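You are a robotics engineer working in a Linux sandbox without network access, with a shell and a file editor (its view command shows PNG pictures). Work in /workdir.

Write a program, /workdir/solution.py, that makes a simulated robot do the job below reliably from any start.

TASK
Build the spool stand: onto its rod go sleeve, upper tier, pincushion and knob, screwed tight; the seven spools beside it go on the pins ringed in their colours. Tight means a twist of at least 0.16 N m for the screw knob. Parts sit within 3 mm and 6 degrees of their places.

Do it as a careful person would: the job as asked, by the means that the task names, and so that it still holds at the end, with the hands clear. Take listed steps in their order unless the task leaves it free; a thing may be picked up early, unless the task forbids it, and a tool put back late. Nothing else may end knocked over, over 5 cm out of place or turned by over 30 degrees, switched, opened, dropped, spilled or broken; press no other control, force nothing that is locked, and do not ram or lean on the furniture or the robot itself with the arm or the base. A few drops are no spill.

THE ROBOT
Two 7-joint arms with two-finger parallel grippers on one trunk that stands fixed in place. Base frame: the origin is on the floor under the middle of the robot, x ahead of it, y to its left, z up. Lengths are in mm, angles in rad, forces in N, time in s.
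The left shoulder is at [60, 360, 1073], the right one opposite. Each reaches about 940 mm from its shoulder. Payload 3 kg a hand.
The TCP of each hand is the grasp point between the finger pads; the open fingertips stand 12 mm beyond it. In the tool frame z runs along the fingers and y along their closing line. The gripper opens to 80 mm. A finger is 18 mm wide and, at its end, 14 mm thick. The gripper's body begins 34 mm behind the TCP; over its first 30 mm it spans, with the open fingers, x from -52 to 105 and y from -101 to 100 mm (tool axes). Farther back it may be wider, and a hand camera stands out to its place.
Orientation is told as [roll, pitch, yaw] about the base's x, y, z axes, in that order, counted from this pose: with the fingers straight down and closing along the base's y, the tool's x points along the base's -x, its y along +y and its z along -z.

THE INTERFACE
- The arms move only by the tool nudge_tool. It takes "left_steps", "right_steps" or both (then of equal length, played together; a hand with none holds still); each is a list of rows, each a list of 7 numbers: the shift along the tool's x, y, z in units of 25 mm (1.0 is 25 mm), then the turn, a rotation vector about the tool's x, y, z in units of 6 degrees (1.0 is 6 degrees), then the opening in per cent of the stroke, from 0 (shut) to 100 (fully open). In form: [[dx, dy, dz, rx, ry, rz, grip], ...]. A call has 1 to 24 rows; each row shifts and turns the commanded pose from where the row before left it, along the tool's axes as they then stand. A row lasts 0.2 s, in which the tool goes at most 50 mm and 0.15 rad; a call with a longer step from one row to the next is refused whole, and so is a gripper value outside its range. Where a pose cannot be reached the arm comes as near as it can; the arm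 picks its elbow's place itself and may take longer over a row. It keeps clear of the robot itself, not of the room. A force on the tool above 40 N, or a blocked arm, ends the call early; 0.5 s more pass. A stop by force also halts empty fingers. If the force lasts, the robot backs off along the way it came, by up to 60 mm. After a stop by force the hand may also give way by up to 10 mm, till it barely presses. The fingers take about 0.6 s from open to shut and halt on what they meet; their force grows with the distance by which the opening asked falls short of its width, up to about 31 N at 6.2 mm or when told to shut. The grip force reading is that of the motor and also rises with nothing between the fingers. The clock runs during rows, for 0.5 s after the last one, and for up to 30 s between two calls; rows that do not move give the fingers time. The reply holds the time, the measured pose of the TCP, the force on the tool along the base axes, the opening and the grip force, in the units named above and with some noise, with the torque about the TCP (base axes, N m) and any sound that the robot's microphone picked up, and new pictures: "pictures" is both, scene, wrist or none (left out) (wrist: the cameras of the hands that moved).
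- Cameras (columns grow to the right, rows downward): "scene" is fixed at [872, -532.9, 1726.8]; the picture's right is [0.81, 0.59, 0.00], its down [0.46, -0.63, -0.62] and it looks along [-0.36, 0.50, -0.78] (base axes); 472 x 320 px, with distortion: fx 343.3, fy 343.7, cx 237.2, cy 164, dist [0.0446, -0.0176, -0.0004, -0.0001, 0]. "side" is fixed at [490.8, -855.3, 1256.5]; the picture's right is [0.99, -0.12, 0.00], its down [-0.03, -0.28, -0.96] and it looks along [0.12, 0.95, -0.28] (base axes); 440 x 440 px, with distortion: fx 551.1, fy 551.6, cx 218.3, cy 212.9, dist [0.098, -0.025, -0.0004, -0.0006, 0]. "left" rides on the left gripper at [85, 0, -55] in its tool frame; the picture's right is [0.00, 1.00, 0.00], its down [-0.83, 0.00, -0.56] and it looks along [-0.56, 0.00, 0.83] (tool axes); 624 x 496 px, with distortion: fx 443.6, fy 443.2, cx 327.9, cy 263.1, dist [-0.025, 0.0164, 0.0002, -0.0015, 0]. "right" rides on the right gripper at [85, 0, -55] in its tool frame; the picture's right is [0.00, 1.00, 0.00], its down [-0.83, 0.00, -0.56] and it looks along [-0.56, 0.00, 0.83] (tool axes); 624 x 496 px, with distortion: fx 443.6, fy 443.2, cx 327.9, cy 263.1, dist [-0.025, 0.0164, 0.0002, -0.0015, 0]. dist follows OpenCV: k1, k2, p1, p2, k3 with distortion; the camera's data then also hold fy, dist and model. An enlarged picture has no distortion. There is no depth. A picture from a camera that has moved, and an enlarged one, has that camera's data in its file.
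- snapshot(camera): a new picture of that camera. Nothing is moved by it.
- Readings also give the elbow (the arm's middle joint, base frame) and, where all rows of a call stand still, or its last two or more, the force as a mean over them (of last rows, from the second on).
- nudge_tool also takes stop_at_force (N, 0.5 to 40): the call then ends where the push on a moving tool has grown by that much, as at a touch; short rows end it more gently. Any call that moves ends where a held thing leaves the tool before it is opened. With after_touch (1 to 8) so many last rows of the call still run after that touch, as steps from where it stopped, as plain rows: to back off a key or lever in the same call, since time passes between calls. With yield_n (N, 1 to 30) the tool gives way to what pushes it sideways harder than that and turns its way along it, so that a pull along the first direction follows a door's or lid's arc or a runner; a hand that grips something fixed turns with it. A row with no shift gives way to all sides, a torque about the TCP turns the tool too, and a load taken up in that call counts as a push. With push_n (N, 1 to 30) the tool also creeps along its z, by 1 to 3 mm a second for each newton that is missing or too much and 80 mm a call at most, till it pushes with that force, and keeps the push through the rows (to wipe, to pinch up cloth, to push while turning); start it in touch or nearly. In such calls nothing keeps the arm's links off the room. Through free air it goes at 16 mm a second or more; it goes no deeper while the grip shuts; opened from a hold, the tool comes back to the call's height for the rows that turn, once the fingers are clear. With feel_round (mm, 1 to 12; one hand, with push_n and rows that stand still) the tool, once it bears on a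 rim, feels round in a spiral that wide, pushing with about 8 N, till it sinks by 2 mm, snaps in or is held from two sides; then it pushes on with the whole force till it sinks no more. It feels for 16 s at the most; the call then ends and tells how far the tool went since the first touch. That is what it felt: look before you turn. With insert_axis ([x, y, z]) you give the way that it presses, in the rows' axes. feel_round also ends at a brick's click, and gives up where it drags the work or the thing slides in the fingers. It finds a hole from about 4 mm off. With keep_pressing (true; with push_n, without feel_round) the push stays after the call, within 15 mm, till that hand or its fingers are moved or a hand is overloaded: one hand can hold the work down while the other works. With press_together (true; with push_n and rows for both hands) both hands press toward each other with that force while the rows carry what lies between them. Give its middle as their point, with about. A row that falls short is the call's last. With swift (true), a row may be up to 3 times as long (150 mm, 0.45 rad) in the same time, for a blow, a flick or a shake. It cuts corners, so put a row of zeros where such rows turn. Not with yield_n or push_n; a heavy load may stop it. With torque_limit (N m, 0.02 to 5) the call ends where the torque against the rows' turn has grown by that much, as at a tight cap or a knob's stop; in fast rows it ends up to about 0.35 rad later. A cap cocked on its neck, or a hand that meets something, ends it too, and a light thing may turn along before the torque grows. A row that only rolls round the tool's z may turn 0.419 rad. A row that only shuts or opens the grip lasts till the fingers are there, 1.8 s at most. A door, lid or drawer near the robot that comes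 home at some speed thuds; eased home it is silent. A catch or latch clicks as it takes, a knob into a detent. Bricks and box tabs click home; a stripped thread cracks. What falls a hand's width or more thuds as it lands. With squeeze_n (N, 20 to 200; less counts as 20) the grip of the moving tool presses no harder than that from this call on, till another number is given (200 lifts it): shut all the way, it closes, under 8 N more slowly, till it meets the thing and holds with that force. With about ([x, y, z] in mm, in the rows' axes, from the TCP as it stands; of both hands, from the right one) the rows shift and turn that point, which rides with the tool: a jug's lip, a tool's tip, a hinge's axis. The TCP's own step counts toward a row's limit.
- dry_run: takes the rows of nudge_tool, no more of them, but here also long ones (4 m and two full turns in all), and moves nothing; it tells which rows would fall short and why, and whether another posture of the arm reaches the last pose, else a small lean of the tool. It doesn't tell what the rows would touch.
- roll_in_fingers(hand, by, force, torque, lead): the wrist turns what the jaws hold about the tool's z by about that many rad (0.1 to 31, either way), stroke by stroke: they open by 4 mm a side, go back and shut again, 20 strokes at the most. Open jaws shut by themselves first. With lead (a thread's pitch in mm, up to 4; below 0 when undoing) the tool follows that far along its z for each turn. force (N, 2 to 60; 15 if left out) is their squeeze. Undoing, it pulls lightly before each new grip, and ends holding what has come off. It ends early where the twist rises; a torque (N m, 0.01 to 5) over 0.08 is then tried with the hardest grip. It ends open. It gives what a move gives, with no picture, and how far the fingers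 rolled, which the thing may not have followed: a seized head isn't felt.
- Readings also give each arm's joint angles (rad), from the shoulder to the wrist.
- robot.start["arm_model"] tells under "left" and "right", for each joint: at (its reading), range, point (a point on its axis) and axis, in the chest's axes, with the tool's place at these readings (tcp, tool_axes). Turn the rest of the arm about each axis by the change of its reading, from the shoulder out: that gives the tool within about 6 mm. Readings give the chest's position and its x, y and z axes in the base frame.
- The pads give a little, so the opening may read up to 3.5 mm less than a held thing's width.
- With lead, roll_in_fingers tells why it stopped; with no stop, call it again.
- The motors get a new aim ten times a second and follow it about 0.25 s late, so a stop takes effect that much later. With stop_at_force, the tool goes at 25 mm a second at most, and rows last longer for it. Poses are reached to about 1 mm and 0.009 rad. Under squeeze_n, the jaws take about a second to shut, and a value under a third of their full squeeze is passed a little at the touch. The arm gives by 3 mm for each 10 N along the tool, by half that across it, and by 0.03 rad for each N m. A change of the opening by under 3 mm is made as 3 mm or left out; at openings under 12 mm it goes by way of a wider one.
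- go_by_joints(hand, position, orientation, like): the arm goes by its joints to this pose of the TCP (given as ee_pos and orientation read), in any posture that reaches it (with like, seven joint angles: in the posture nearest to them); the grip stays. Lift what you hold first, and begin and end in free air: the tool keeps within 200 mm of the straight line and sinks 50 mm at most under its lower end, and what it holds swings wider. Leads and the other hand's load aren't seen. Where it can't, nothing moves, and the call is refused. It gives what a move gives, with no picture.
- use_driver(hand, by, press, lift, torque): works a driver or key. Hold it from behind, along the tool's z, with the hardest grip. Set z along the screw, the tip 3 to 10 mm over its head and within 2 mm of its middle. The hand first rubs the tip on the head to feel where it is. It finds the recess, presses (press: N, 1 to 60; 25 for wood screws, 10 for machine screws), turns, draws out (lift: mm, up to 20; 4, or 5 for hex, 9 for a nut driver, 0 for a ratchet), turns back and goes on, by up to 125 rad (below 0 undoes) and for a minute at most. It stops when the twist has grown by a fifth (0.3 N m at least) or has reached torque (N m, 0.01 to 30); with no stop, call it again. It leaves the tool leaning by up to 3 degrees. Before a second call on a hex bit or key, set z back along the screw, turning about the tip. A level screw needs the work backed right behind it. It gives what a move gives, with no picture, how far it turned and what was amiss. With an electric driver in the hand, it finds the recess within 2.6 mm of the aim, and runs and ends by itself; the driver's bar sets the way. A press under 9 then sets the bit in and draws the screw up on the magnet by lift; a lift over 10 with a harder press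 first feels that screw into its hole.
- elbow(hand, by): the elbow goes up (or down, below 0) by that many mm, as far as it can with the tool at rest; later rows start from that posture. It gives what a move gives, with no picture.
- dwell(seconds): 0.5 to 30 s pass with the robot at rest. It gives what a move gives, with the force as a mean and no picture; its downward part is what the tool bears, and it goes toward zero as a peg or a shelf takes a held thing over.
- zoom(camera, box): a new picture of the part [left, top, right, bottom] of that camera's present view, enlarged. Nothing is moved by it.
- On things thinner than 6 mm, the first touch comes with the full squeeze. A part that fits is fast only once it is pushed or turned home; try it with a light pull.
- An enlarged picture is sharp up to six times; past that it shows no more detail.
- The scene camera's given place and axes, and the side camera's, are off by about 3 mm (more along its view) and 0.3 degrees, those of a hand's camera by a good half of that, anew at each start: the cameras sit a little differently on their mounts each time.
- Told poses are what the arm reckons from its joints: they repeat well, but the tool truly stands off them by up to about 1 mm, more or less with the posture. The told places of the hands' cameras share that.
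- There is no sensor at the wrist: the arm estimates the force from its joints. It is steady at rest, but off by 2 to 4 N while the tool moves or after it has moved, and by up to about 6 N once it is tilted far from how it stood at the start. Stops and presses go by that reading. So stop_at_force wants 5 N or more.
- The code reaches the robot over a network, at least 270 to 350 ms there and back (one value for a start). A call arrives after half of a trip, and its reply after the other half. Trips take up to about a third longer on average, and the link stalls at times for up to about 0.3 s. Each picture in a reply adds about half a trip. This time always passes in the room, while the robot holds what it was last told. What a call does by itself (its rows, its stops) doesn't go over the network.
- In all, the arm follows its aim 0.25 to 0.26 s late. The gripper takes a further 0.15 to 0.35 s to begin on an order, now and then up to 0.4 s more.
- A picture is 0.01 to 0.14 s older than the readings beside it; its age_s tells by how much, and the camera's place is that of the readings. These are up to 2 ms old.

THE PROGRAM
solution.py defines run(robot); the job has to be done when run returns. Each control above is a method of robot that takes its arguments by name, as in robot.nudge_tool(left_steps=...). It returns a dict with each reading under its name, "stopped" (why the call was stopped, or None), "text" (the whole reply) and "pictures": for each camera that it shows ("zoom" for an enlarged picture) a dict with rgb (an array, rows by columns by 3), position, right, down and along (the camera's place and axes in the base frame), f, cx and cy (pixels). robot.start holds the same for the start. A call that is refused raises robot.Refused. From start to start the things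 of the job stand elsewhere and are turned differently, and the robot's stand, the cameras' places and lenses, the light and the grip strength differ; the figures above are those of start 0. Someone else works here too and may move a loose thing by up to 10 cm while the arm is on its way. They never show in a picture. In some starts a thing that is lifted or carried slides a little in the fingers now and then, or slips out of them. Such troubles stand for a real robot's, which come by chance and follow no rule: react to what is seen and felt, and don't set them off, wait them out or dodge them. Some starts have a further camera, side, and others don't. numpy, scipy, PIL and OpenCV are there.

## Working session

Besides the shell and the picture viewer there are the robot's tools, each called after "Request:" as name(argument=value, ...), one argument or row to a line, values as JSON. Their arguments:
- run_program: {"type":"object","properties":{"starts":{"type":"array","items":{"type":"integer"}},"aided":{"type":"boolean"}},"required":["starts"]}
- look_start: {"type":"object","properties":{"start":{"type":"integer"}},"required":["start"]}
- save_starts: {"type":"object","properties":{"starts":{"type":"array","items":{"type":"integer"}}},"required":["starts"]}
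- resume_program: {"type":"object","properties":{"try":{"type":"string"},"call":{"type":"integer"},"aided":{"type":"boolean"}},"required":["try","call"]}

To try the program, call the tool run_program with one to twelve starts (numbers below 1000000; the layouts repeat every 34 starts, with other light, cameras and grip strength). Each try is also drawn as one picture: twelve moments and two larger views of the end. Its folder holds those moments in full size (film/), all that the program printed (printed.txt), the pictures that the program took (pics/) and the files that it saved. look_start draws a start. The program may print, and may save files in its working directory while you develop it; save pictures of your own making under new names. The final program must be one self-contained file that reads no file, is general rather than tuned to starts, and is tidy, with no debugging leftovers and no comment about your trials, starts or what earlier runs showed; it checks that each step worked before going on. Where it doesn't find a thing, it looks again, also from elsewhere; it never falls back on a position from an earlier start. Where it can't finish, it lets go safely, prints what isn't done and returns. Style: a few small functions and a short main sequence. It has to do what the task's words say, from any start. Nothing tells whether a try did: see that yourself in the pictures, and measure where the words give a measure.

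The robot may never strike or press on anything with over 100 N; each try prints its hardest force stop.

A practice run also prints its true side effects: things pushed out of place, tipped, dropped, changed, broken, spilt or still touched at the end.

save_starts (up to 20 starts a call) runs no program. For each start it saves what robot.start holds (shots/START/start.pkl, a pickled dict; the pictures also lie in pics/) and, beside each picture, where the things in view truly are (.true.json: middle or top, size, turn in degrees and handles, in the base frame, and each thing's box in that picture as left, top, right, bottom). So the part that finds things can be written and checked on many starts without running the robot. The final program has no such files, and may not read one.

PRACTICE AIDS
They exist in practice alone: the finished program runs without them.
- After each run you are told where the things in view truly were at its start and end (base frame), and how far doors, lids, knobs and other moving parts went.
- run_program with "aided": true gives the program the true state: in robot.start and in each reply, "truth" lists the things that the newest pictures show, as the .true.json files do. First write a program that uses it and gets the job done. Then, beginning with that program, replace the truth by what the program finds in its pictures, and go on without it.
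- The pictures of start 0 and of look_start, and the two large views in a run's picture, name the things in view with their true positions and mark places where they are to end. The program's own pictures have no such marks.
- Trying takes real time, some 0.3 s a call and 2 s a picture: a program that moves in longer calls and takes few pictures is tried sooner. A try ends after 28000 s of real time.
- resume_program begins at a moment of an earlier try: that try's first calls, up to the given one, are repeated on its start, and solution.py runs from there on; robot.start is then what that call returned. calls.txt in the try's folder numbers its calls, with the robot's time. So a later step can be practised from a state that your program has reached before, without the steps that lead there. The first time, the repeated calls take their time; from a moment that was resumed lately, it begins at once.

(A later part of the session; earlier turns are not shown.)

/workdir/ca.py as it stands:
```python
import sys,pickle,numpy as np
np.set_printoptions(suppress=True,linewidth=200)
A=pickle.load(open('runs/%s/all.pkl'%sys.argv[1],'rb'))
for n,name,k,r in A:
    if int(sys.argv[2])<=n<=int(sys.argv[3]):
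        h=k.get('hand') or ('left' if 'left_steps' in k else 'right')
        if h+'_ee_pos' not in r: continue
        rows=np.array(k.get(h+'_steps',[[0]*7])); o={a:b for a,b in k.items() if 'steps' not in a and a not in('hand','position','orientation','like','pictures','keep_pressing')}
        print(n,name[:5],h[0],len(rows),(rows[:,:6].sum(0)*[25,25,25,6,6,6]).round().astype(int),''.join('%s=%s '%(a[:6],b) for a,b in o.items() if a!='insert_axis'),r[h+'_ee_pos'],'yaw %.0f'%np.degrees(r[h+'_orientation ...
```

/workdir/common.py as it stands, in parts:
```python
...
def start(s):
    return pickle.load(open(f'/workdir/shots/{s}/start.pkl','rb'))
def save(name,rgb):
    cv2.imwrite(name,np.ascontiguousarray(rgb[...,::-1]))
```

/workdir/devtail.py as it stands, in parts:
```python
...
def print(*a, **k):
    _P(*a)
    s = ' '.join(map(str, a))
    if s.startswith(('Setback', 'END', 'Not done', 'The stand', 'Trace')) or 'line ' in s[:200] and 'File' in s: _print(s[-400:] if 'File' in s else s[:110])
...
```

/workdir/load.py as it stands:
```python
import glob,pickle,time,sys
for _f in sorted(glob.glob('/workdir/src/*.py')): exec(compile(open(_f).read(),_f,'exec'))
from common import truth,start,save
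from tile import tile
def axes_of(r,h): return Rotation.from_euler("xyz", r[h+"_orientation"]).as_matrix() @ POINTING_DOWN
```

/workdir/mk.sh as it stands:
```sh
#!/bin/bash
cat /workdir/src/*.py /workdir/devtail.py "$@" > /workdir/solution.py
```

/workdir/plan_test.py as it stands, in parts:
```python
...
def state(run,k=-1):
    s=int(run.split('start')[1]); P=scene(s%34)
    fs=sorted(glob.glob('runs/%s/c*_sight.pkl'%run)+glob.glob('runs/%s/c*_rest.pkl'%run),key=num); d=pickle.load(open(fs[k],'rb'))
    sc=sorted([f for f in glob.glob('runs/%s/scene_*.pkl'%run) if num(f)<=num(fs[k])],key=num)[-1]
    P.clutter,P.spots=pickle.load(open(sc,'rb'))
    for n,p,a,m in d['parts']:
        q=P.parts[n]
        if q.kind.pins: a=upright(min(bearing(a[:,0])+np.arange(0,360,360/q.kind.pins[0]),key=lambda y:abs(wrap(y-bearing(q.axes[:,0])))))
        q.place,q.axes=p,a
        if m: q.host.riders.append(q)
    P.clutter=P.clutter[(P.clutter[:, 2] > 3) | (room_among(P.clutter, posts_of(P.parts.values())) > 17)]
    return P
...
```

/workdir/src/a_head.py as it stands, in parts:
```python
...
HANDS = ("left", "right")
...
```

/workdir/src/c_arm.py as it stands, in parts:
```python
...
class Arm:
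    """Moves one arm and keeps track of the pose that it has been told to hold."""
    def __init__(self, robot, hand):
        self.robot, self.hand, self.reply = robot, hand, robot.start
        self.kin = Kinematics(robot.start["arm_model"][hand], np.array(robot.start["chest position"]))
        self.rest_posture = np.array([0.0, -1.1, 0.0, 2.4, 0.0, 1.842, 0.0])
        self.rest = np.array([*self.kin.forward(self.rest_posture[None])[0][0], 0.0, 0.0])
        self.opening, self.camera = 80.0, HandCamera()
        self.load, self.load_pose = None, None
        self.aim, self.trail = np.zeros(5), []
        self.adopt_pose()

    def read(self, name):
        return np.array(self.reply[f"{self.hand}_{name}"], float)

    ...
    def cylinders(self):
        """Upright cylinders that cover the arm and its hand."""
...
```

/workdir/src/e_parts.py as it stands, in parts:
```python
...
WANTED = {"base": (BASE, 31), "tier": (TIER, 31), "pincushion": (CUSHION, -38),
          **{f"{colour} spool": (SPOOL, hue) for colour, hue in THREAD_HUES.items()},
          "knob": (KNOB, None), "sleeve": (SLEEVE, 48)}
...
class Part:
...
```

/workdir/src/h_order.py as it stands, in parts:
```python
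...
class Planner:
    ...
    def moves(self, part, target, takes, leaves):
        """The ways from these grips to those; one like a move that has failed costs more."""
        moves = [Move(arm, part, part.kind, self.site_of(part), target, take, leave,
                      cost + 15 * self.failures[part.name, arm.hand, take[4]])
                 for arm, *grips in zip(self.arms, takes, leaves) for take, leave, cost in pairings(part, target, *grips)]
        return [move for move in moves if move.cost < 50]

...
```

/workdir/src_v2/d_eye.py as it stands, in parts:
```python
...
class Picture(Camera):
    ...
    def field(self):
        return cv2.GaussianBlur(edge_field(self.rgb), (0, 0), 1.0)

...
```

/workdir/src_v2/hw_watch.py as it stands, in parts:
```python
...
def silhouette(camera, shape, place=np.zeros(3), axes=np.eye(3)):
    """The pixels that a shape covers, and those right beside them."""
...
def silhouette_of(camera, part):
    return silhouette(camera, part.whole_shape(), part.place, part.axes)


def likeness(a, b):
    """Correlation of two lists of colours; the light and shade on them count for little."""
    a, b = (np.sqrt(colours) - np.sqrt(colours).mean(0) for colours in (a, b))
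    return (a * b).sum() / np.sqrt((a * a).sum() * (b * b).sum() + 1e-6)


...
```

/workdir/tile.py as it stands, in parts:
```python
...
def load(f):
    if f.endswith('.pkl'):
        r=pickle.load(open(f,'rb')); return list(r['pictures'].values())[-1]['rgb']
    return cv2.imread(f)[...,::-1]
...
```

```bash
cd /workdir && export OMP_NUM_THREADS=1; python ca.py 023_start106 57 68 | cut -c1-220; python ca.py 023_start107 97 108| cut -c1-220; python ca.py 023_start104 125 138 | cut -c1-220; grep -n -B8 "fingers missed" runs/023_start1{04,08,18}/log.txt | cut -c1-220
```

```text
57 nudge r 1 [0 0 0 0 0 0]  [727.3, 27.1, 1139.6] yaw -76 F [0.9, 0.5, -1.9] T -0.02 op 15.0  
58 nudge r 1 [-3 -3 -2  0  0  0]  [724.8, 24.3, 1137.5] yaw -76 F [1.9, 0.5, -2.6] T 0.33 op 15.0  
59 nudge r 1 [-3  0  1  0  0  0]  [725.8, 23.7, 1134.4] yaw -76 F [1.7, 0.0, -3.3] T 0.32 op 15.0  
60 nudge r 1 [-2  0  1  0  0  0]  [725.7, 24.3, 1132.2] yaw -76 F [1.8, -0.6, -3.5] T 0.22 op 15.0  
61 nudge r 1 [-1  0  0  0  0  0]  [725.6, 24.3, 1132.4] yaw -76 F [1.8, -0.5, -3.5] T 0.23 op 15.0  
62 nudge r 12 [-146    0   54    0    0    0] stop_a=6.0  [725.9, 24.4, 1000.4] yaw -75 F [1.6, 0.8, -2.9] T 0.22 op 7.7  and): the force on the tool changed by as much as was a
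63 nudge r 4 [-23   0   8   0   0   0] stop_a=6.0  [725.9, 24.4, 1000.4] yaw -75 F [1.6, 1.0, -2.8] T 0.13 op 7.7  and): the force on the tool changed by as much as was a
64 nudge r 2 [0 0 0 0 0 0]  [725.9, 24.4, 1000.4] yaw -75 F [1.7, 0.6, -3.2] T 0.19 op 7.7  
65 nudge r 1 [0 0 0 0 0 0]  [725.9, 24.5, 1000.4] yaw -75 F [1.6, 0.4, -3.1] T 0.18 op 24.8  
66 nudge r 8 [248   0 -91   0   0   0]  [725.1, 24.6, 1264.3] yaw -75 F [0.6, 0.1, -4.1] T -0.26 op 24.8  
67 nudge r 18 [ 128 -557    5   40  -70  -58]  [251.8, -360.6, 1263.9] yaw 0 F [-1.2, 2.2, 1.1] T 0.03 op 24.8  
68 go_by r 1 [0 0 0 0 0 0]  [251.5, -359.7, 1265.2] yaw -0 F [-0.7, -0.9, 0.1] T -0.16 op 24.8  
97 nudge r 1 [0 0 0 0 0 0]  [737.5, -77.7, 1139.2] yaw -68 F [1.6, -1.9, -0.8] T -0.07 op 15.1  
98 nudge r 1 [-2  0  1  0  0  0]  [738.0, -76.9, 1137.7] yaw -68 F [2.2, -3.1, -0.7] T -0.13 op 15.1  
99 nudge r 1 [-2 -1  1  0  0  0]  [736.8, -77.4, 1135.2] yaw -68 F [0.8, -2.7, -1.4] T -0.18 op 15.1  
100 nudge r 1 [-2  0  1  0  0  0]  [737.4, -76.2, 1132.7] yaw -68 F [1.0, -2.8, -0.8] T -0.18 op 15.1  
101 nudge r 1 [-1  0  0  0  0  0]  [737.9, -77.8, 1132.7] yaw -68 F [0.1, -3.1, -0.1] T -0.31 op 15.1  
102 nudge r 12 [-146    0   54    0    0    0] stop_a=6.0  [737.5, -77.2, 1026.2] yaw -67 F [-0.1, -2.5, -1.1] T 0.0 op 7.8  and): the force on the tool changed by as much as was a
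103 nudge r 5 [-46   0  17   0   0   0] stop_a=6.0  [737.5, -77.2, 1026.2] yaw -67 F [-0.1, -2.5, -1.1] T 0.0 op 7.8  and): the force on the tool changed by as much as was a
104 nudge r 2 [0 0 0 0 0 0]  [737.5, -77.2, 1026.2] yaw -67 F [-0.3, -2.7, -1.7] T -0.01 op 7.8  
105 nudge r 1 [0 0 0 0 0 0]  [737.5, -77.2, 1026.2] yaw -67 F [-0.1, -2.7, -1.7] T 0.01 op 24.8  
106 nudge r 6 [182   0 -67   0   0   0]  [736.9, -77.7, 1220.3] yaw -68 F [1.9, -1.1, -0.1] T 0.06 op 24.8  
107 nudge r 17 [ 222 -484   43   36  -70  -52]  [253.4, -359.3, 1265.3] yaw -0 F [1.1, -1.7, 1.6] T 0.11 op 24.8  
108 go_by r 1 [0 0 0 0 0 0]  [251.3, -359.8, 1265.3] yaw -0 F [1.4, 0.6, 1.1] T 0.09 op 24.8  
126 nudge l 8 [-229 -146   17   -1  -10   -7]  [488.9, 227.8, 1266.6] yaw 8 F [-0.8, -0.8, 1.2] T 0.1 op 40.0  
127 nudge l 5 [-49 -34 144   0   0   0]  [566.9, 203.3, 1133.0] yaw 8 F [-2.8, 0.5, -0.1] T 0.09 op 40.0  
129 nudge l 4 [-42 -29 124   0   0   0] stop_a=8.0  [633.0, 182.3, 1018.0] yaw 8 F [-1.8, -1.7, 1.0] T 0.15 op 40.0  
130 nudge l 1 [0 0 0 0 0 0]  [633.0, 182.4, 1018.1] yaw 8 F [-1.8, -1.7, 1.0] T 0.15 op 40.0  
131 nudge l 1 [-1  1  0  0  0  0]  [633.1, 184.1, 1018.1] yaw 8 F [-0.7, -1.6, 0.6] T 0.12 op 40.0  
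132 nudge l 2 [12  0 69  0  0  0] stop_a=6.0  [633.5, 183.3, 948.9] yaw 8 F [0.0, 0.3, 1.3] T 0.11 op 40.0  
133 nudge l 1 [0 0 0 0 0 0]  [633.5, 183.4, 949.1] yaw 8 F [-0.1, 0.2, 1.3] T 0.11 op 0.0  
134 nudge l 2 [0 0 0 0 0 0]  [633.5, 183.4, 949.1] yaw 8 F [0.0, 0.2, 1.3] T 0.1 op 0.0  
135 nudge l 1 [0 0 0 0 0 0]  [633.5, 183.4, 949.1] yaw 8 F [0.1, 0.3, 1.3] T 0.09 op 40.0  
136 nudge l 2 [ -7   0 -39   0   0   0]  [633.3, 184.1, 988.2] yaw 8 F [-1.2, -1.4, 0.6] T 0.09 op 40.0  
137 nudge l 20 [ 315  206 -313    1   10    7]  [251.4, 360.2, 1265.6] yaw -0 F [-0.8, -1.8, 1.0] T 0.04 op 40.0  
138 go_by l 1 [0 0 0 0 0 0]  [251.8, 360.0, 1265.1] yaw -0 F [-1.3, -1.1, -0.3] T 0.04 op 40.0  
runs/023_start104/log.txt-36-  121   282s sight base         at [642.3 -69.4 910. ] d [-0.1  0.2  0. ] tilt 0.0 share 0.60 err [0.3 1.6 0. ] truetilt 0
runs/023_start104/log.txt-37-  121   282s sight yellow spool at [ 671.  -106.3  934. ] d [0.1 0.4 0. ] tilt 0.0 share 0.50 err [0.  2.7 0.5] truetilt 0
runs/023_start104/log.txt-38-  121 way to [ 252. -360. 1265.    0.    0.] NONE
runs/023_start104/log.txt-39-MOVE call 125 red spool seat left take [633. 183. 947.   8.  10.] leave [614. -32. 971.  -8.  10.] cost 1
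runs/023_start104/log.txt-40-  125 way to [ 633.  183. 1017.    8.   10.] level 1265
runs/023_start104/log.txt-41-  130   311s sight red spool    at [633.3 184.5 910. ] d [0.4 1.1 0. ] tilt 0.0 share 0.82 err [ 0.3 -0.5  0.5] truetilt 0
runs/023_start104/log.txt-42-  135 way to [ 252.  360. 1265.    0.    0.] level 1265
runs/023_start104/log.txt-43-  135 way to [ 252.  360. 1265.    0.    0.] level 1265
runs/023_start104/log.txt:44:Setback: the fingers missed the red spool
--
runs/023_start108/log.txt-109-  276   613s sight orange spool at [ 735.1 -155.2  996. ] d [ 0.1 -0.5  0. ] tilt 0.0 share 0.79 err [ 0.1 -0.2  0.5] truetilt 0
runs/023_start108/log.txt-110-  276 way to [ 252. -360. 1265.    0.    0.] level 1265
runs/023_start108/log.txt-111-  276 way to [ 252. -360. 1265.    0.    0.] level 1265
runs/023_start108/log.txt-112-MOVE call 279 green spool seat left take [748. 133. 947.   0.  30.] leave [ 688. -109. 1033.    0.   30.] cost 2
runs/023_start108/log.txt-113-  279 way to [ 748.  133. 1017.    0.   30.] level 1265
runs/023_start108/log.txt-114-  284   634s sight green spool  at [748.  132.9 910. ] d [-0.4 -0.3  0. ] tilt 0.0 share 0.71 err [-0.  -1.1  0.5] truetilt 0
runs/023_start108/log.txt-115-  289 way to [ 252.  360. 1265.    0.    0.] level 1265
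runs/023_start108/log.txt-116-  289 way to [ 252.  360. 1265.    0.    0.] level 1265
runs/023_start108/log.txt:117:Setback: the fingers missed the green spool
--
runs/023_start118/log.txt-117-  295   672s sight orange spool at [730.9  21.2 996. ] d [0.1 0.2 0. ] tilt 0.0 share 0.66 err [0.9 1.2 0.5] truetilt 0
runs/023_start118/log.txt-118-  295 way to [ 252.  360. 1265.    0.    0.] level 1265
runs/023_start118/log.txt-119-  295 way to [ 252.  360. 1265.    0.    0.] level 1265
runs/023_start118/log.txt-120-MOVE call 298 purple spool seat left take [726. 260. 947.   0.  30.] leave [ 673.  -11. 1033.    0.   30.] cost 2
runs/023_start118/log.txt-121-  298 way to [ 726.  260. 1017.    0.   30.] level 1265
runs/023_start118/log.txt-122-  303   695s sight purple spool at [725.1 260.1 910. ] d [-0.9 -0.2  0. ] tilt 0.0 share 0.72 err [-0.9  0.1  0.5] truetilt 0
runs/023_start118/log.txt-123-  308 way to [ 252.  360. 1265.    0.    0.] level 1265
runs/023_start118/log.txt-124-  308 way to [ 252.  360. 1265.    0.    0.] level 1265
runs/023_start118/log.txt:125:Setback: the fingers missed the purple spool
```

```bash
cd /workdir && export OMP_NUM_THREADS=1; python - <<'E'
import pickle,numpy as np,cv2
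from PIL import Image
rows=[]
for f in ('runs/023_start129/w326.pkl','runs/023_start106/w107.pkl'):
    a,b=pickle.load(open(f,'rb'))
    rows.append(np.hstack([a['rgb'],b['rgb']]))
w=max(r.shape[1] for r in rows)
im=np.vstack([np.pad(r,((0,0),(0,w-r.shape[1]),(0,0))) for r in rows])
Image.fromarray(cv2.resize(im,None,fx=1.5,fy=1.5,interpolation=cv2.INTER_CUBIC)).save('v/watch_023.png')
E
```

```text
(no output)
```

View /workdir/v/watch_023.png

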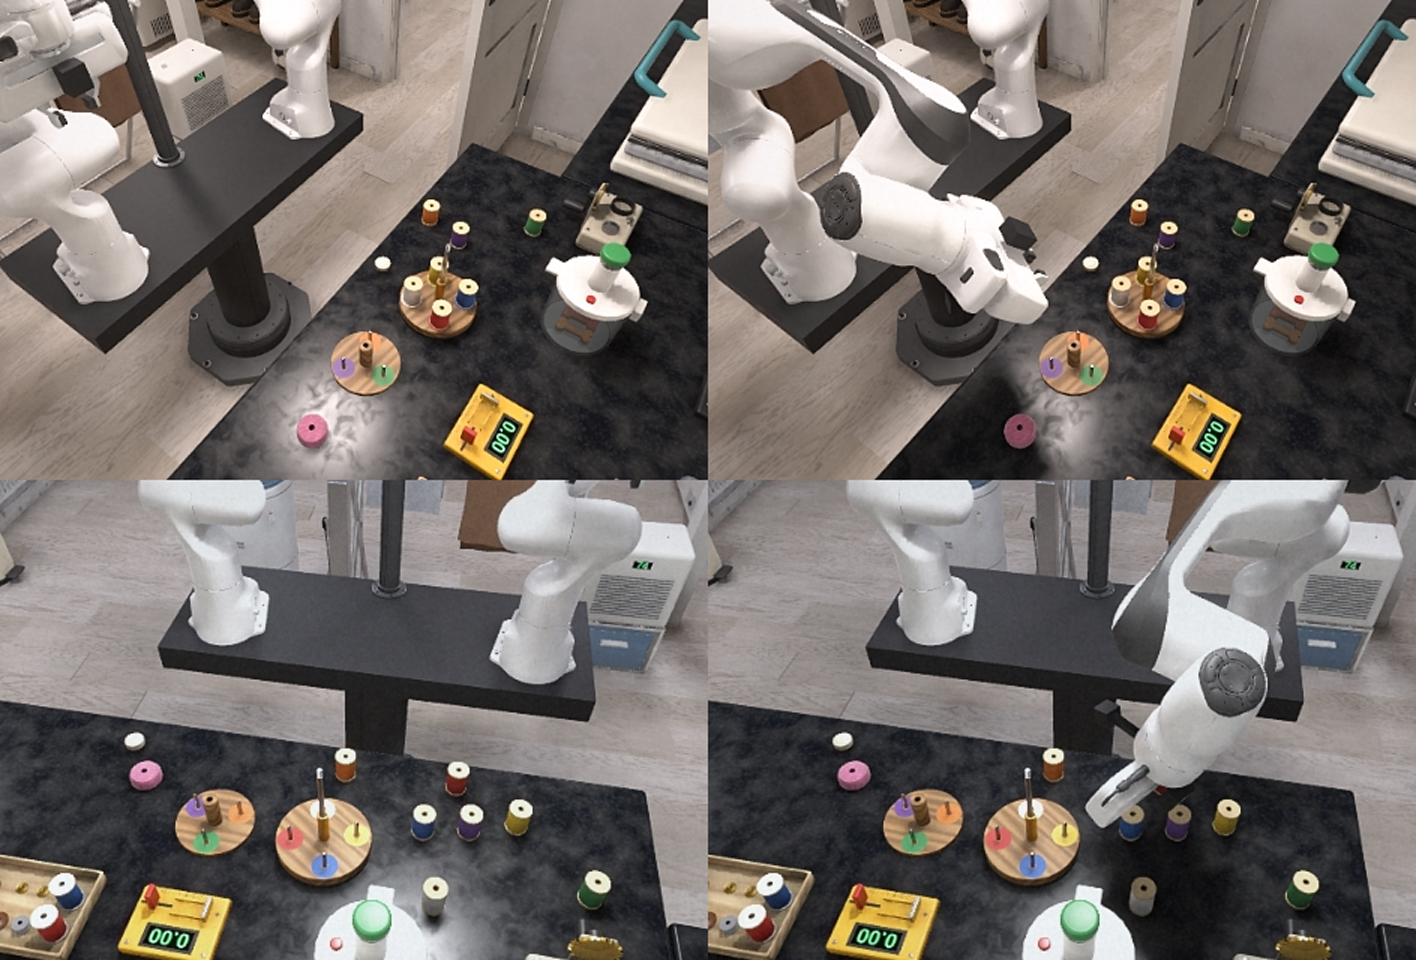

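```bash
cd /workdir && export OMP_NUM_THREADS=1; grep -n "^scene" runs/023_start1{04,08,18}/log.txt | cut -c1-330; grep -n "MOVED\|watch" runs/023_start129/log.txt | cut -c1-200;  grep -n "^scene" runs/023_start129/log.txt | cut -c1-330
```

```text
runs/023_start104/log.txt:1:scene 37 12 base [642. -70.] tier [ 611. -245.] pinc [ 691. -437.] red  [633. 183.] gree [650. 252.] yell [656. 312.] oran [693. 106.] blue [714.  49.] whit [828.   6.] purp [834. 134.] knob [ 796. -234.] slee [867. -72.]
runs/023_start104/log.txt:45:scene 171 12 base [643. -70.] slee^ [643. -70.] whit^ [680. -41.] yell^ [ 672. -107.] tier [ 611. -245.] pinc [ 692. -437.] gree [650. 251.] red  [689. 174.] oran [693. 106.] blue [714.  48.] purp [834. 133.] knob [ 796. -234.]
runs/023_start104/log.txt:116:scene 349 12 base [642. -71.] slee^ [642. -71.] whit^ [679. -41.] yell^ [ 671. -107.] red ^ [613. -34.] blue^ [ 604. -100.] tier^ [642. -70.] gree^ [669. -44.] purp^ [ 653. -107.] pinc [ 692. -437.] oran [693. 105.] knob [ 796. -234.]
runs/023_start104/log.txt:128:scene 398 12 base [642. -70.] slee^ [642. -71.] whit^ [680. -41.] yell^ [ 671. -107.] red ^ [613. -33.] blue^ [605. -99.] tier^ [643. -70.] gree^ [669. -43.] purp^ [ 653. -107.] pinc [ 692. -437.] knob [ 796. -234.] oran_ [578.  54.]
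runs/023_start108/log.txt:1:scene 37 12 base [ 725. -118.] tier [ 693. -268.] pinc [547. -17.] oran [ 591. -122.] yell [633.  58.] red  [664. 111.] purp [713.  15.] gree [748. 133.] blue [774. -15.] whit [ 865. -101.] knob [ 630. -423.] slee [ 595. -268.]
runs/023_start108/log.txt:118:scene 325 12 base [ 725. -118.] slee^ [ 725. -117.] yell^ [ 758. -153.] whit^ [760. -85.] blue^ [ 691. -150.] red ^ [693. -84.] tier^ [ 725. -118.] purp^ [751. -91.] oran^ [ 736. -155.] pinc [547. -17.] gree [803. 132.] knob [ 630. -423.]
runs/023_start118/log.txt:1:scene 37 12 base [750. -33.] tier [ 771. -208.] pinc [ 630. -157.] oran [633.  67.] red  [703. 189.] purp [726. 260.] blue [766. 135.] yell [768. 188.] gree [816. 355.] whit [835. 241.] knob [897. -66.] slee [ 725. -375.]
runs/023_start118/log.txt:126:scene 344 12 base [711. -11.] slee^ [711. -11.] red ^ [747. -42.] blue^ [741.  25.] whit^ [681. -47.] yell^ [674.  19.] tier^ [711. -12.] gree^ [730. -45.] oran^ [731.  21.] pinc [ 630. -157.] purp [813. 278.] knob [ 656. -542.]
5:   !! watch 43 [('tier', 0.57)]
7:   !! watch 48 [('tier', 0.58)]
13:   !! watch 54 [('tier', 0.41)]
40:   !! watch 148 [('tier', 0.43), ('pincushion', 0.06)]
97:   !! watch 309 [('tier', 0.53)]
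107:   !! watch 326 [('pincushion', 0.06)]
115:   !! watch 367 [('pincushion', 0.06)]
1:scene 37 12 base [ 754. -125.] tier [ 713. -292.] pinc [ 714. -435.] red  [608. 137.] oran [633.  59.] yell [670. 141.] purp [711.  38.] whit [818.  25.] gree [819. 155.] blue [ 872. -129.] knob [ 623. -103.] slee [ 619. -203.]
20:scene 101 12 base [ 754. -125.] tier [ 713. -292.] pinc [ 714. -435.] red  [608. 137.] oran [633.  59.] yell [670. 141.] purp [711.  38.] whit [818.  25.] gree [819. 155.] blue [ 872. -129.] knob [ 622. -103.] slee [ 620. -202.]
46:scene 191 12 base [ 754. -125.] slee^ [ 754. -124.] tier [ 713. -292.] pinc [ 714. -435.] red  [608. 137.] oran [633.  59.] yell [670. 141.] purp [711.  38.] whit [818.  25.] gree [819. 155.] blue [ 873. -128.] knob [ 623. -103.]
111:scene 363 12 base [ 754. -125.] slee^ [ 754. -124.] blue^ [791. -98.] red ^ [ 778. -165.] yell^ [729. -85.] whit^ [ 714. -149.] tier [ 713. -292.] pinc [ 714. -435.] oran [633.  59.] purp [711.  38.] gree [819. 155.] knob [ 622. -103.]
119:scene 400 12 base [ 754. -125.] slee^ [ 754. -125.] blue^ [727. -87.] red ^ [ 795. -100.] yell^ [ 714. -149.] whit^ [ 778. -165.] tier [ 713. -292.] pinc [ 714. -435.] oran [633.  59.] purp [711.  38.] gree [819. 155.] knob [ 623. -103.]
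```

```bash
cd /workdir && export OMP_NUM_THREADS=1; cat dev.py | head -40; ls runs/0{19,20,22,23}*/w*.pkl | wc -l; cat > t30.py <<'E'
import glob,pickle,re,sys,numpy as np,cv2
G={}
exec(''.join(open(f).read() for f in sorted(glob.glob('src/*.py'))),G)
globals().update(G)
def pic(s): return Picture(s,np.array(s['position']))
def mk(n,pl,ax): return Part(n,WANTED[n][0],pl,ax)
def edge_like(a,b,px):
    a,b=a.field[px],b.field[px]
    return (a*b).sum()/np.sqrt((a*a).sum()*(b*b).sum()+1e-6)
# alarms
print('ALARMS')
for f in sorted(glob.glob('runs/02[03]_*/w*.pkl')+glob.glob('runs/019_*/w*.pkl')):
    d=f.rsplit('/',1)[0]; n=int(f[-7:-4])
    L=open(d+'/log.txt').read().split('\n')
    i=[k for k,l in enumerate(L) if l.startswith('   !! watch %d '%n)][0]
    names=eval(L[i].split(' ',6)[6])
    rest=[r for r in sorted(glob.glob(d+'/c*_rest.pkl')) if int(r.split('/')[-1][1:4])<=n]
    if not rest: continue
    parts={p[0]:p for p in pickle.load(open(rest[-1],'rb'))['parts']}
    later=[r for r in sorted(glob.glob(d+'/c*_rest.pkl')) if int(r.split('/')[-1][1:4])>n]
    after={p[0]:p for p in pickle.load(open(later[0],'rb'))['parts']} if later else {}
    a,b=map(pic,pickle.load(open(f,'rb')))
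    for nm,v in names:
        p=mk(*parts[nm][:3]); px=silhouette_of(a,p)
        mv=np.linalg.norm(after[nm][1]-p.place) if nm in after else -1
        print(d[5:],n,nm,'was',v,'col %.2f edge %.2f'%(likeness(a.rgb[px],b.rgb[px]),edge_like(a,b,px)),'moved %.0f'%mv)
# gone parts
R={}
for d in sorted(glob.glob('runs/023_*')+glob.glob('runs/020_*')):
    cs=[c for c in sorted(glob.glob(d+'/c*_sight.pkl'))]
    first=pickle.load(open(cs[0],'rb')); 
    a=pic(first['scene']); P0={p[0]:p for p in first['parts']}
    for c in cs[3::6]:
        x=pickle.load(open(c,'rb'))
        if x['scene'] is None: continue
        b=pic(x['scene'])
        for p in x['parts']:
            if p[3] and p[0]!=first['name']:
                px=silhouette_of(a,mk(*P0[p[0]][:3]))
                if px.sum()>20: R.setdefault(p[0].split()[-1],[]).append((likeness(a.rgb[px],b.rgb[px]),edge_like(a,b,px)))
print('GONE')
for k,v in R.items():
    v=np.array(v); print(k,len(v),'col',np.percentile(v[:,0],[50,90,99,100]).round(2),'edge',np.percentile(v[:,1],[50,90,99,100]).round(2))
E
python t30.py
```

```text
exec(open('load.py').read())
KINDS={'spool stand base':BASE,'upper tier':TIER,'brass sleeve':SLEEVE,'pincushion':CUSHION,'screw knob':KNOB}
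def kind_of(n): return KINDS.get(n) or (SPOOL if n.endswith('cotton spool') else None)
def true_parts(T):
    out=[]
    for n,t in T.items():
        k=kind_of(n)
        if k: out.append(Part(n,k,np.array([*t['centre'][:2],t['foot_top_z'][0]],float),upright(t['yaw']+(45 if k is BASE else 90 if k is TIER else 0))))
    return out
def survey(d):
    st,out=pickle.load(open(d+'/survey.pkl','rb')); s=int(d.split('start')[1])
    C={h:HandCamera() for h in HANDS}; ps=[]
    for h,r,p in out:
        P=C[h].picture(p,np.array(r[h+'_ee_pos']),axes_of(r,h),r[h+'_opening']); P.hand=h; ps.append(P)
    return ps,true_parts(truth(s%34))
def draw(P,pts,im=None,col=(0,255,0),k=2):
    if im is None: im=cv2.resize(P.rgb,None,fx=k,fy=k,interpolation=cv2.INTER_CUBIC).clip(0,255).astype(np.uint8)
    for u,v in P.pixels(pts): cv2.circle(im,(int(round(((u+.5)*k-.5)*4)),int(round(((v+.5)*k-.5)*4))),4,col,-1,cv2.LINE_AA,2)
    return im
def short(n): return {"spool stand base":"base","upper tier":"tier","brass sleeve":"sleeve","screw knob":"knob"}.get(n,n.replace("cotton ",""))
def views(f):
    out=[]
    for lens,pos,us,tint in pickle.load(open(f,'rb')):
        P=Picture(lens,pos,tint); P.usable=us.astype(np.float32); out.append(P)
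    return out
np.set_printoptions(suppress=True,linewidth=200)
28
ALARMS
019_start16 108 yellow spool was 0.47 col 0.47 edge 0.62 moved 0
019_start16 108 white spool was 0.53 col 0.53 edge 0.53 moved 0
019_start16 199 yellow spool was 0.51 col 0.51 edge 0.56 moved 0
019_start16 199 white spool was 0.52 col 0.52 edge 0.62 moved 0
019_start16 201 white spool was 0.59 col 0.59 edge 0.73 moved 0
019_start16 251 white spool was 0.56 col 0.56 edge 0.59 moved 0
019_start16 253 white spool was 0.54 col 0.54 edge 0.61 moved 0
019_start16 258 white spool was 0.55 col 0.55 edge 0.59 moved 0
019_start16 355 base was 0.62 col 0.51 edge 0.49 moved 0
019_start20 387 base was 0.22 col 0.28 edge 0.22 moved -1
019_start21 169 purple spool was 0.62 col 0.62 edge 0.77 moved 0
019_start21 243 purple spool was 0.59 col 0.59 edge 0.86 moved 0
019_start21 248 purple spool was 0.6 col 0.60 edge 0.86 moved 0
020_start91 427 base was 0.51 col 0.60 edge 0.34 moved -1
020_start98 368 base was 0.56 col 0.58 edge 0.33 moved -1
023_start106 105 white spool was 0.57 col 0.57 edge 0.61 moved 0
023_start106 107 white spool was 0.47 col 0.47 edge 0.54 moved 0
023_start106 144 white spool was 0.56 col 0.56 edge 0.59 moved 0
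023_start106 146 white spool was 0.49 col 0.49 edge 0.55 moved 0
023_start124 110 base was 0.59 col 0.59 edge 0.88 moved 1
023_start124 115 base was 0.49 col 0.49 edge 0.72 moved 1
023_start124 176 base was 0.61 col 0.61 edge 0.90 moved 0
023_start124 181 base was 0.5 col 0.49 edge 0.73 moved 0
023_start129 43 tier was 0.57 col 0.57 edge 0.85 moved 0
023_start129 48 tier was 0.58 col 0.58 edge 0.85 moved 0
023_start129 54 tier was 0.41 col 0.41 edge 0.82 moved 0
023_start129 148 tier was 0.43 col 0.43 edge 0.81 moved 0
023_start129 148 pincushion was 0.06 col 0.06 edge 0.81 moved 0
023_start129 309 tier was 0.53 col 0.53 edge 0.78 moved 0
023_start129 326 pincushion was 0.06 col 0.06 edge 0.77 moved 0
023_start129 367 pincushion was 0.06 col 0.06 edge 0.79 moved 0
GONE
spool 525 col [0.01 0.42 0.69 0.85] edge [0.03 0.24 0.53 0.64]
sleeve 48 col [0.19 0.5  0.6  0.6 ] edge [0.15 0.37 0.45 0.47]
tier 70 col [-0.02  0.19  0.41  0.41] edge [0.04 0.12 0.22 0.27]
pincushion 18 col [0.11 0.59 0.65 0.66] edge [0.08 0.33 0.35 0.36]
knob 2 col [0.06 0.1  0.11 0.11] edge [-0.04  0.1   0.13  0.13]ls: cannot access 'runs/022*/w*.pkl': No such file or directory
```

```bash
cd /workdir && export OMP_NUM_THREADS=1; cat > t31.py <<'E'
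import glob,pickle,re,sys,numpy as np,cv2,types
G={}
exec(''.join(open(f).read() for f in sorted(glob.glob('src/*.py'))),G)
globals().update(G)
np.set_printoptions(suppress=True,linewidth=200)
def mk(n,pl,ax): return Part(n,WANTED[n][0],pl,ax)
def edge_like(a,b,px):
    a,b=a.field[px],b.field[px]
    return (a*b).sum()/np.sqrt((a*a).sum()*(b*b).sum()+1e-6)
st=pickle.load(open('shots/0/start.pkl','rb'))
def view(x):
    s=dict(st); s.update(x['reply']); arms=[Arm(types.SimpleNamespace(start=s),h) for h in HANDS]
    P=Picture(x['scene'],np.array(x['scene']['position']))
    return P,~silhouette(P,np.vstack([a.cylinders() for a in arms]))
S=[];Gn=[]
for d in sorted(glob.glob('runs/023_*')+glob.glob('runs/020_*')):
    files=sorted(glob.glob(d+'/c*.pkl')); moves=[]
    for f in files:
        if f.endswith('rest.pkl'): moves.append([])
        else: moves[-1].append(f)
    for m in moves:
        xs=[pickle.load(open(f,'rb')) for f in m]; xs=[(f,x) for f,x in zip(m,xs) if x['scene'] is not None]
        if len(xs)<2: continue
        x0=xs[0][1]; busy=x0['name']; a,oa=view(x0); P0={p[0]:p for p in x0['parts']}
        if busy=='base': continue
        sb=silhouette_of(a,mk(*P0[busy][:3])); seen=set()
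        for f,x in xs[1:]:
            if f[:-9].rstrip('_s') in seen: continue
            seen.add(f[:-9].rstrip('_s'))
            b,ob=view(x); P={p[0]:p for p in x['parts']}; op=oa&ob&(b.usable>0)&~silhouette_of(b,mk(*P[busy][:3]))
            for n,p in P.items():
                if p[3] and n!=busy: continue
                q=mk(*P0[n][:3])
                if n=='base': q.riders=[mk(*r[:3]) for r in P0.values() if r[3]]
                o=silhouette_of(b,q); px=o&op&(~sb if n!=busy else True)
                if px.sum()>min(0.7*o.sum(),700):
                    r=(likeness(a.rgb[px],b.rgb[px]),edge_like(a,b,px),n,f[5:])
                    (Gn if n==busy else S).append(r)
for nm,L in (('still',S),('gone',Gn)):
    v=np.array([r[:2] for r in L]); print(nm,len(v)); print(np.percentile(v,[0,0.1,1,10,50,90,99,100],axis=0).round(2).T)
for r in sorted(S,key=lambda r:r[1])[:12]: print('%.2f %.2f'%r[:2],*r[2:])
for r in sorted(Gn,key=lambda r:-r[1])[:5]: print('gone %.2f %.2f'%r[:2],*r[2:])
E
time python t31.py
```

```text
still 4024
[[0.34 0.48 0.75 0.94 1.   1.   1.   1.  ]
 [0.24 0.65 0.79 0.93 0.99 1.   1.   1.  ]]
gone 349
[[-0.7  -0.7  -0.52 -0.2   0.15  0.54  0.93  0.96]
 [-0.31 -0.31 -0.27 -0.13  0.05  0.45  0.69  0.95]]
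0.48 0.24 base 020_start98/c368_sight.pkl
0.52 0.30 base 020_start91/c427_sight.pkl
0.45 0.55 white spool 023_start106/c200_load.pkl
0.45 0.56 white spool 023_start106/c208_sight.pkl
0.97 0.65 purple spool 023_start104/c084_load.pkl
0.97 0.66 purple spool 023_start104/c092_sight.pkl
0.83 0.69 pincushion 020_start93/c165_load.pkl
0.79 0.71 base 023_start122/c229_sight.pkl
0.77 0.71 pincushion 023_start129/c414_load.pkl
0.85 0.72 base 023_start124/c604_sight.pkl
0.69 0.72 base 023_start124/c377_sight.pkl
0.86 0.73 white spool 023_start124/c275_sight.pkl
gone 0.92 0.95 purple spool 023_start104/c291_load.pkl
gone 0.90 0.89 purple spool 023_start104/c295_load.pkl
gone 0.90 0.89 purple spool 023_start104/c303_sight.pkl
gone 0.93 0.69 sleeve 020_start94/c050_load.pkl
gone 0.93 0.68 sleeve 020_start94/c053_load.pkl
real	0m33.095s
user	0m28.271s
sys	0m2.321s
```

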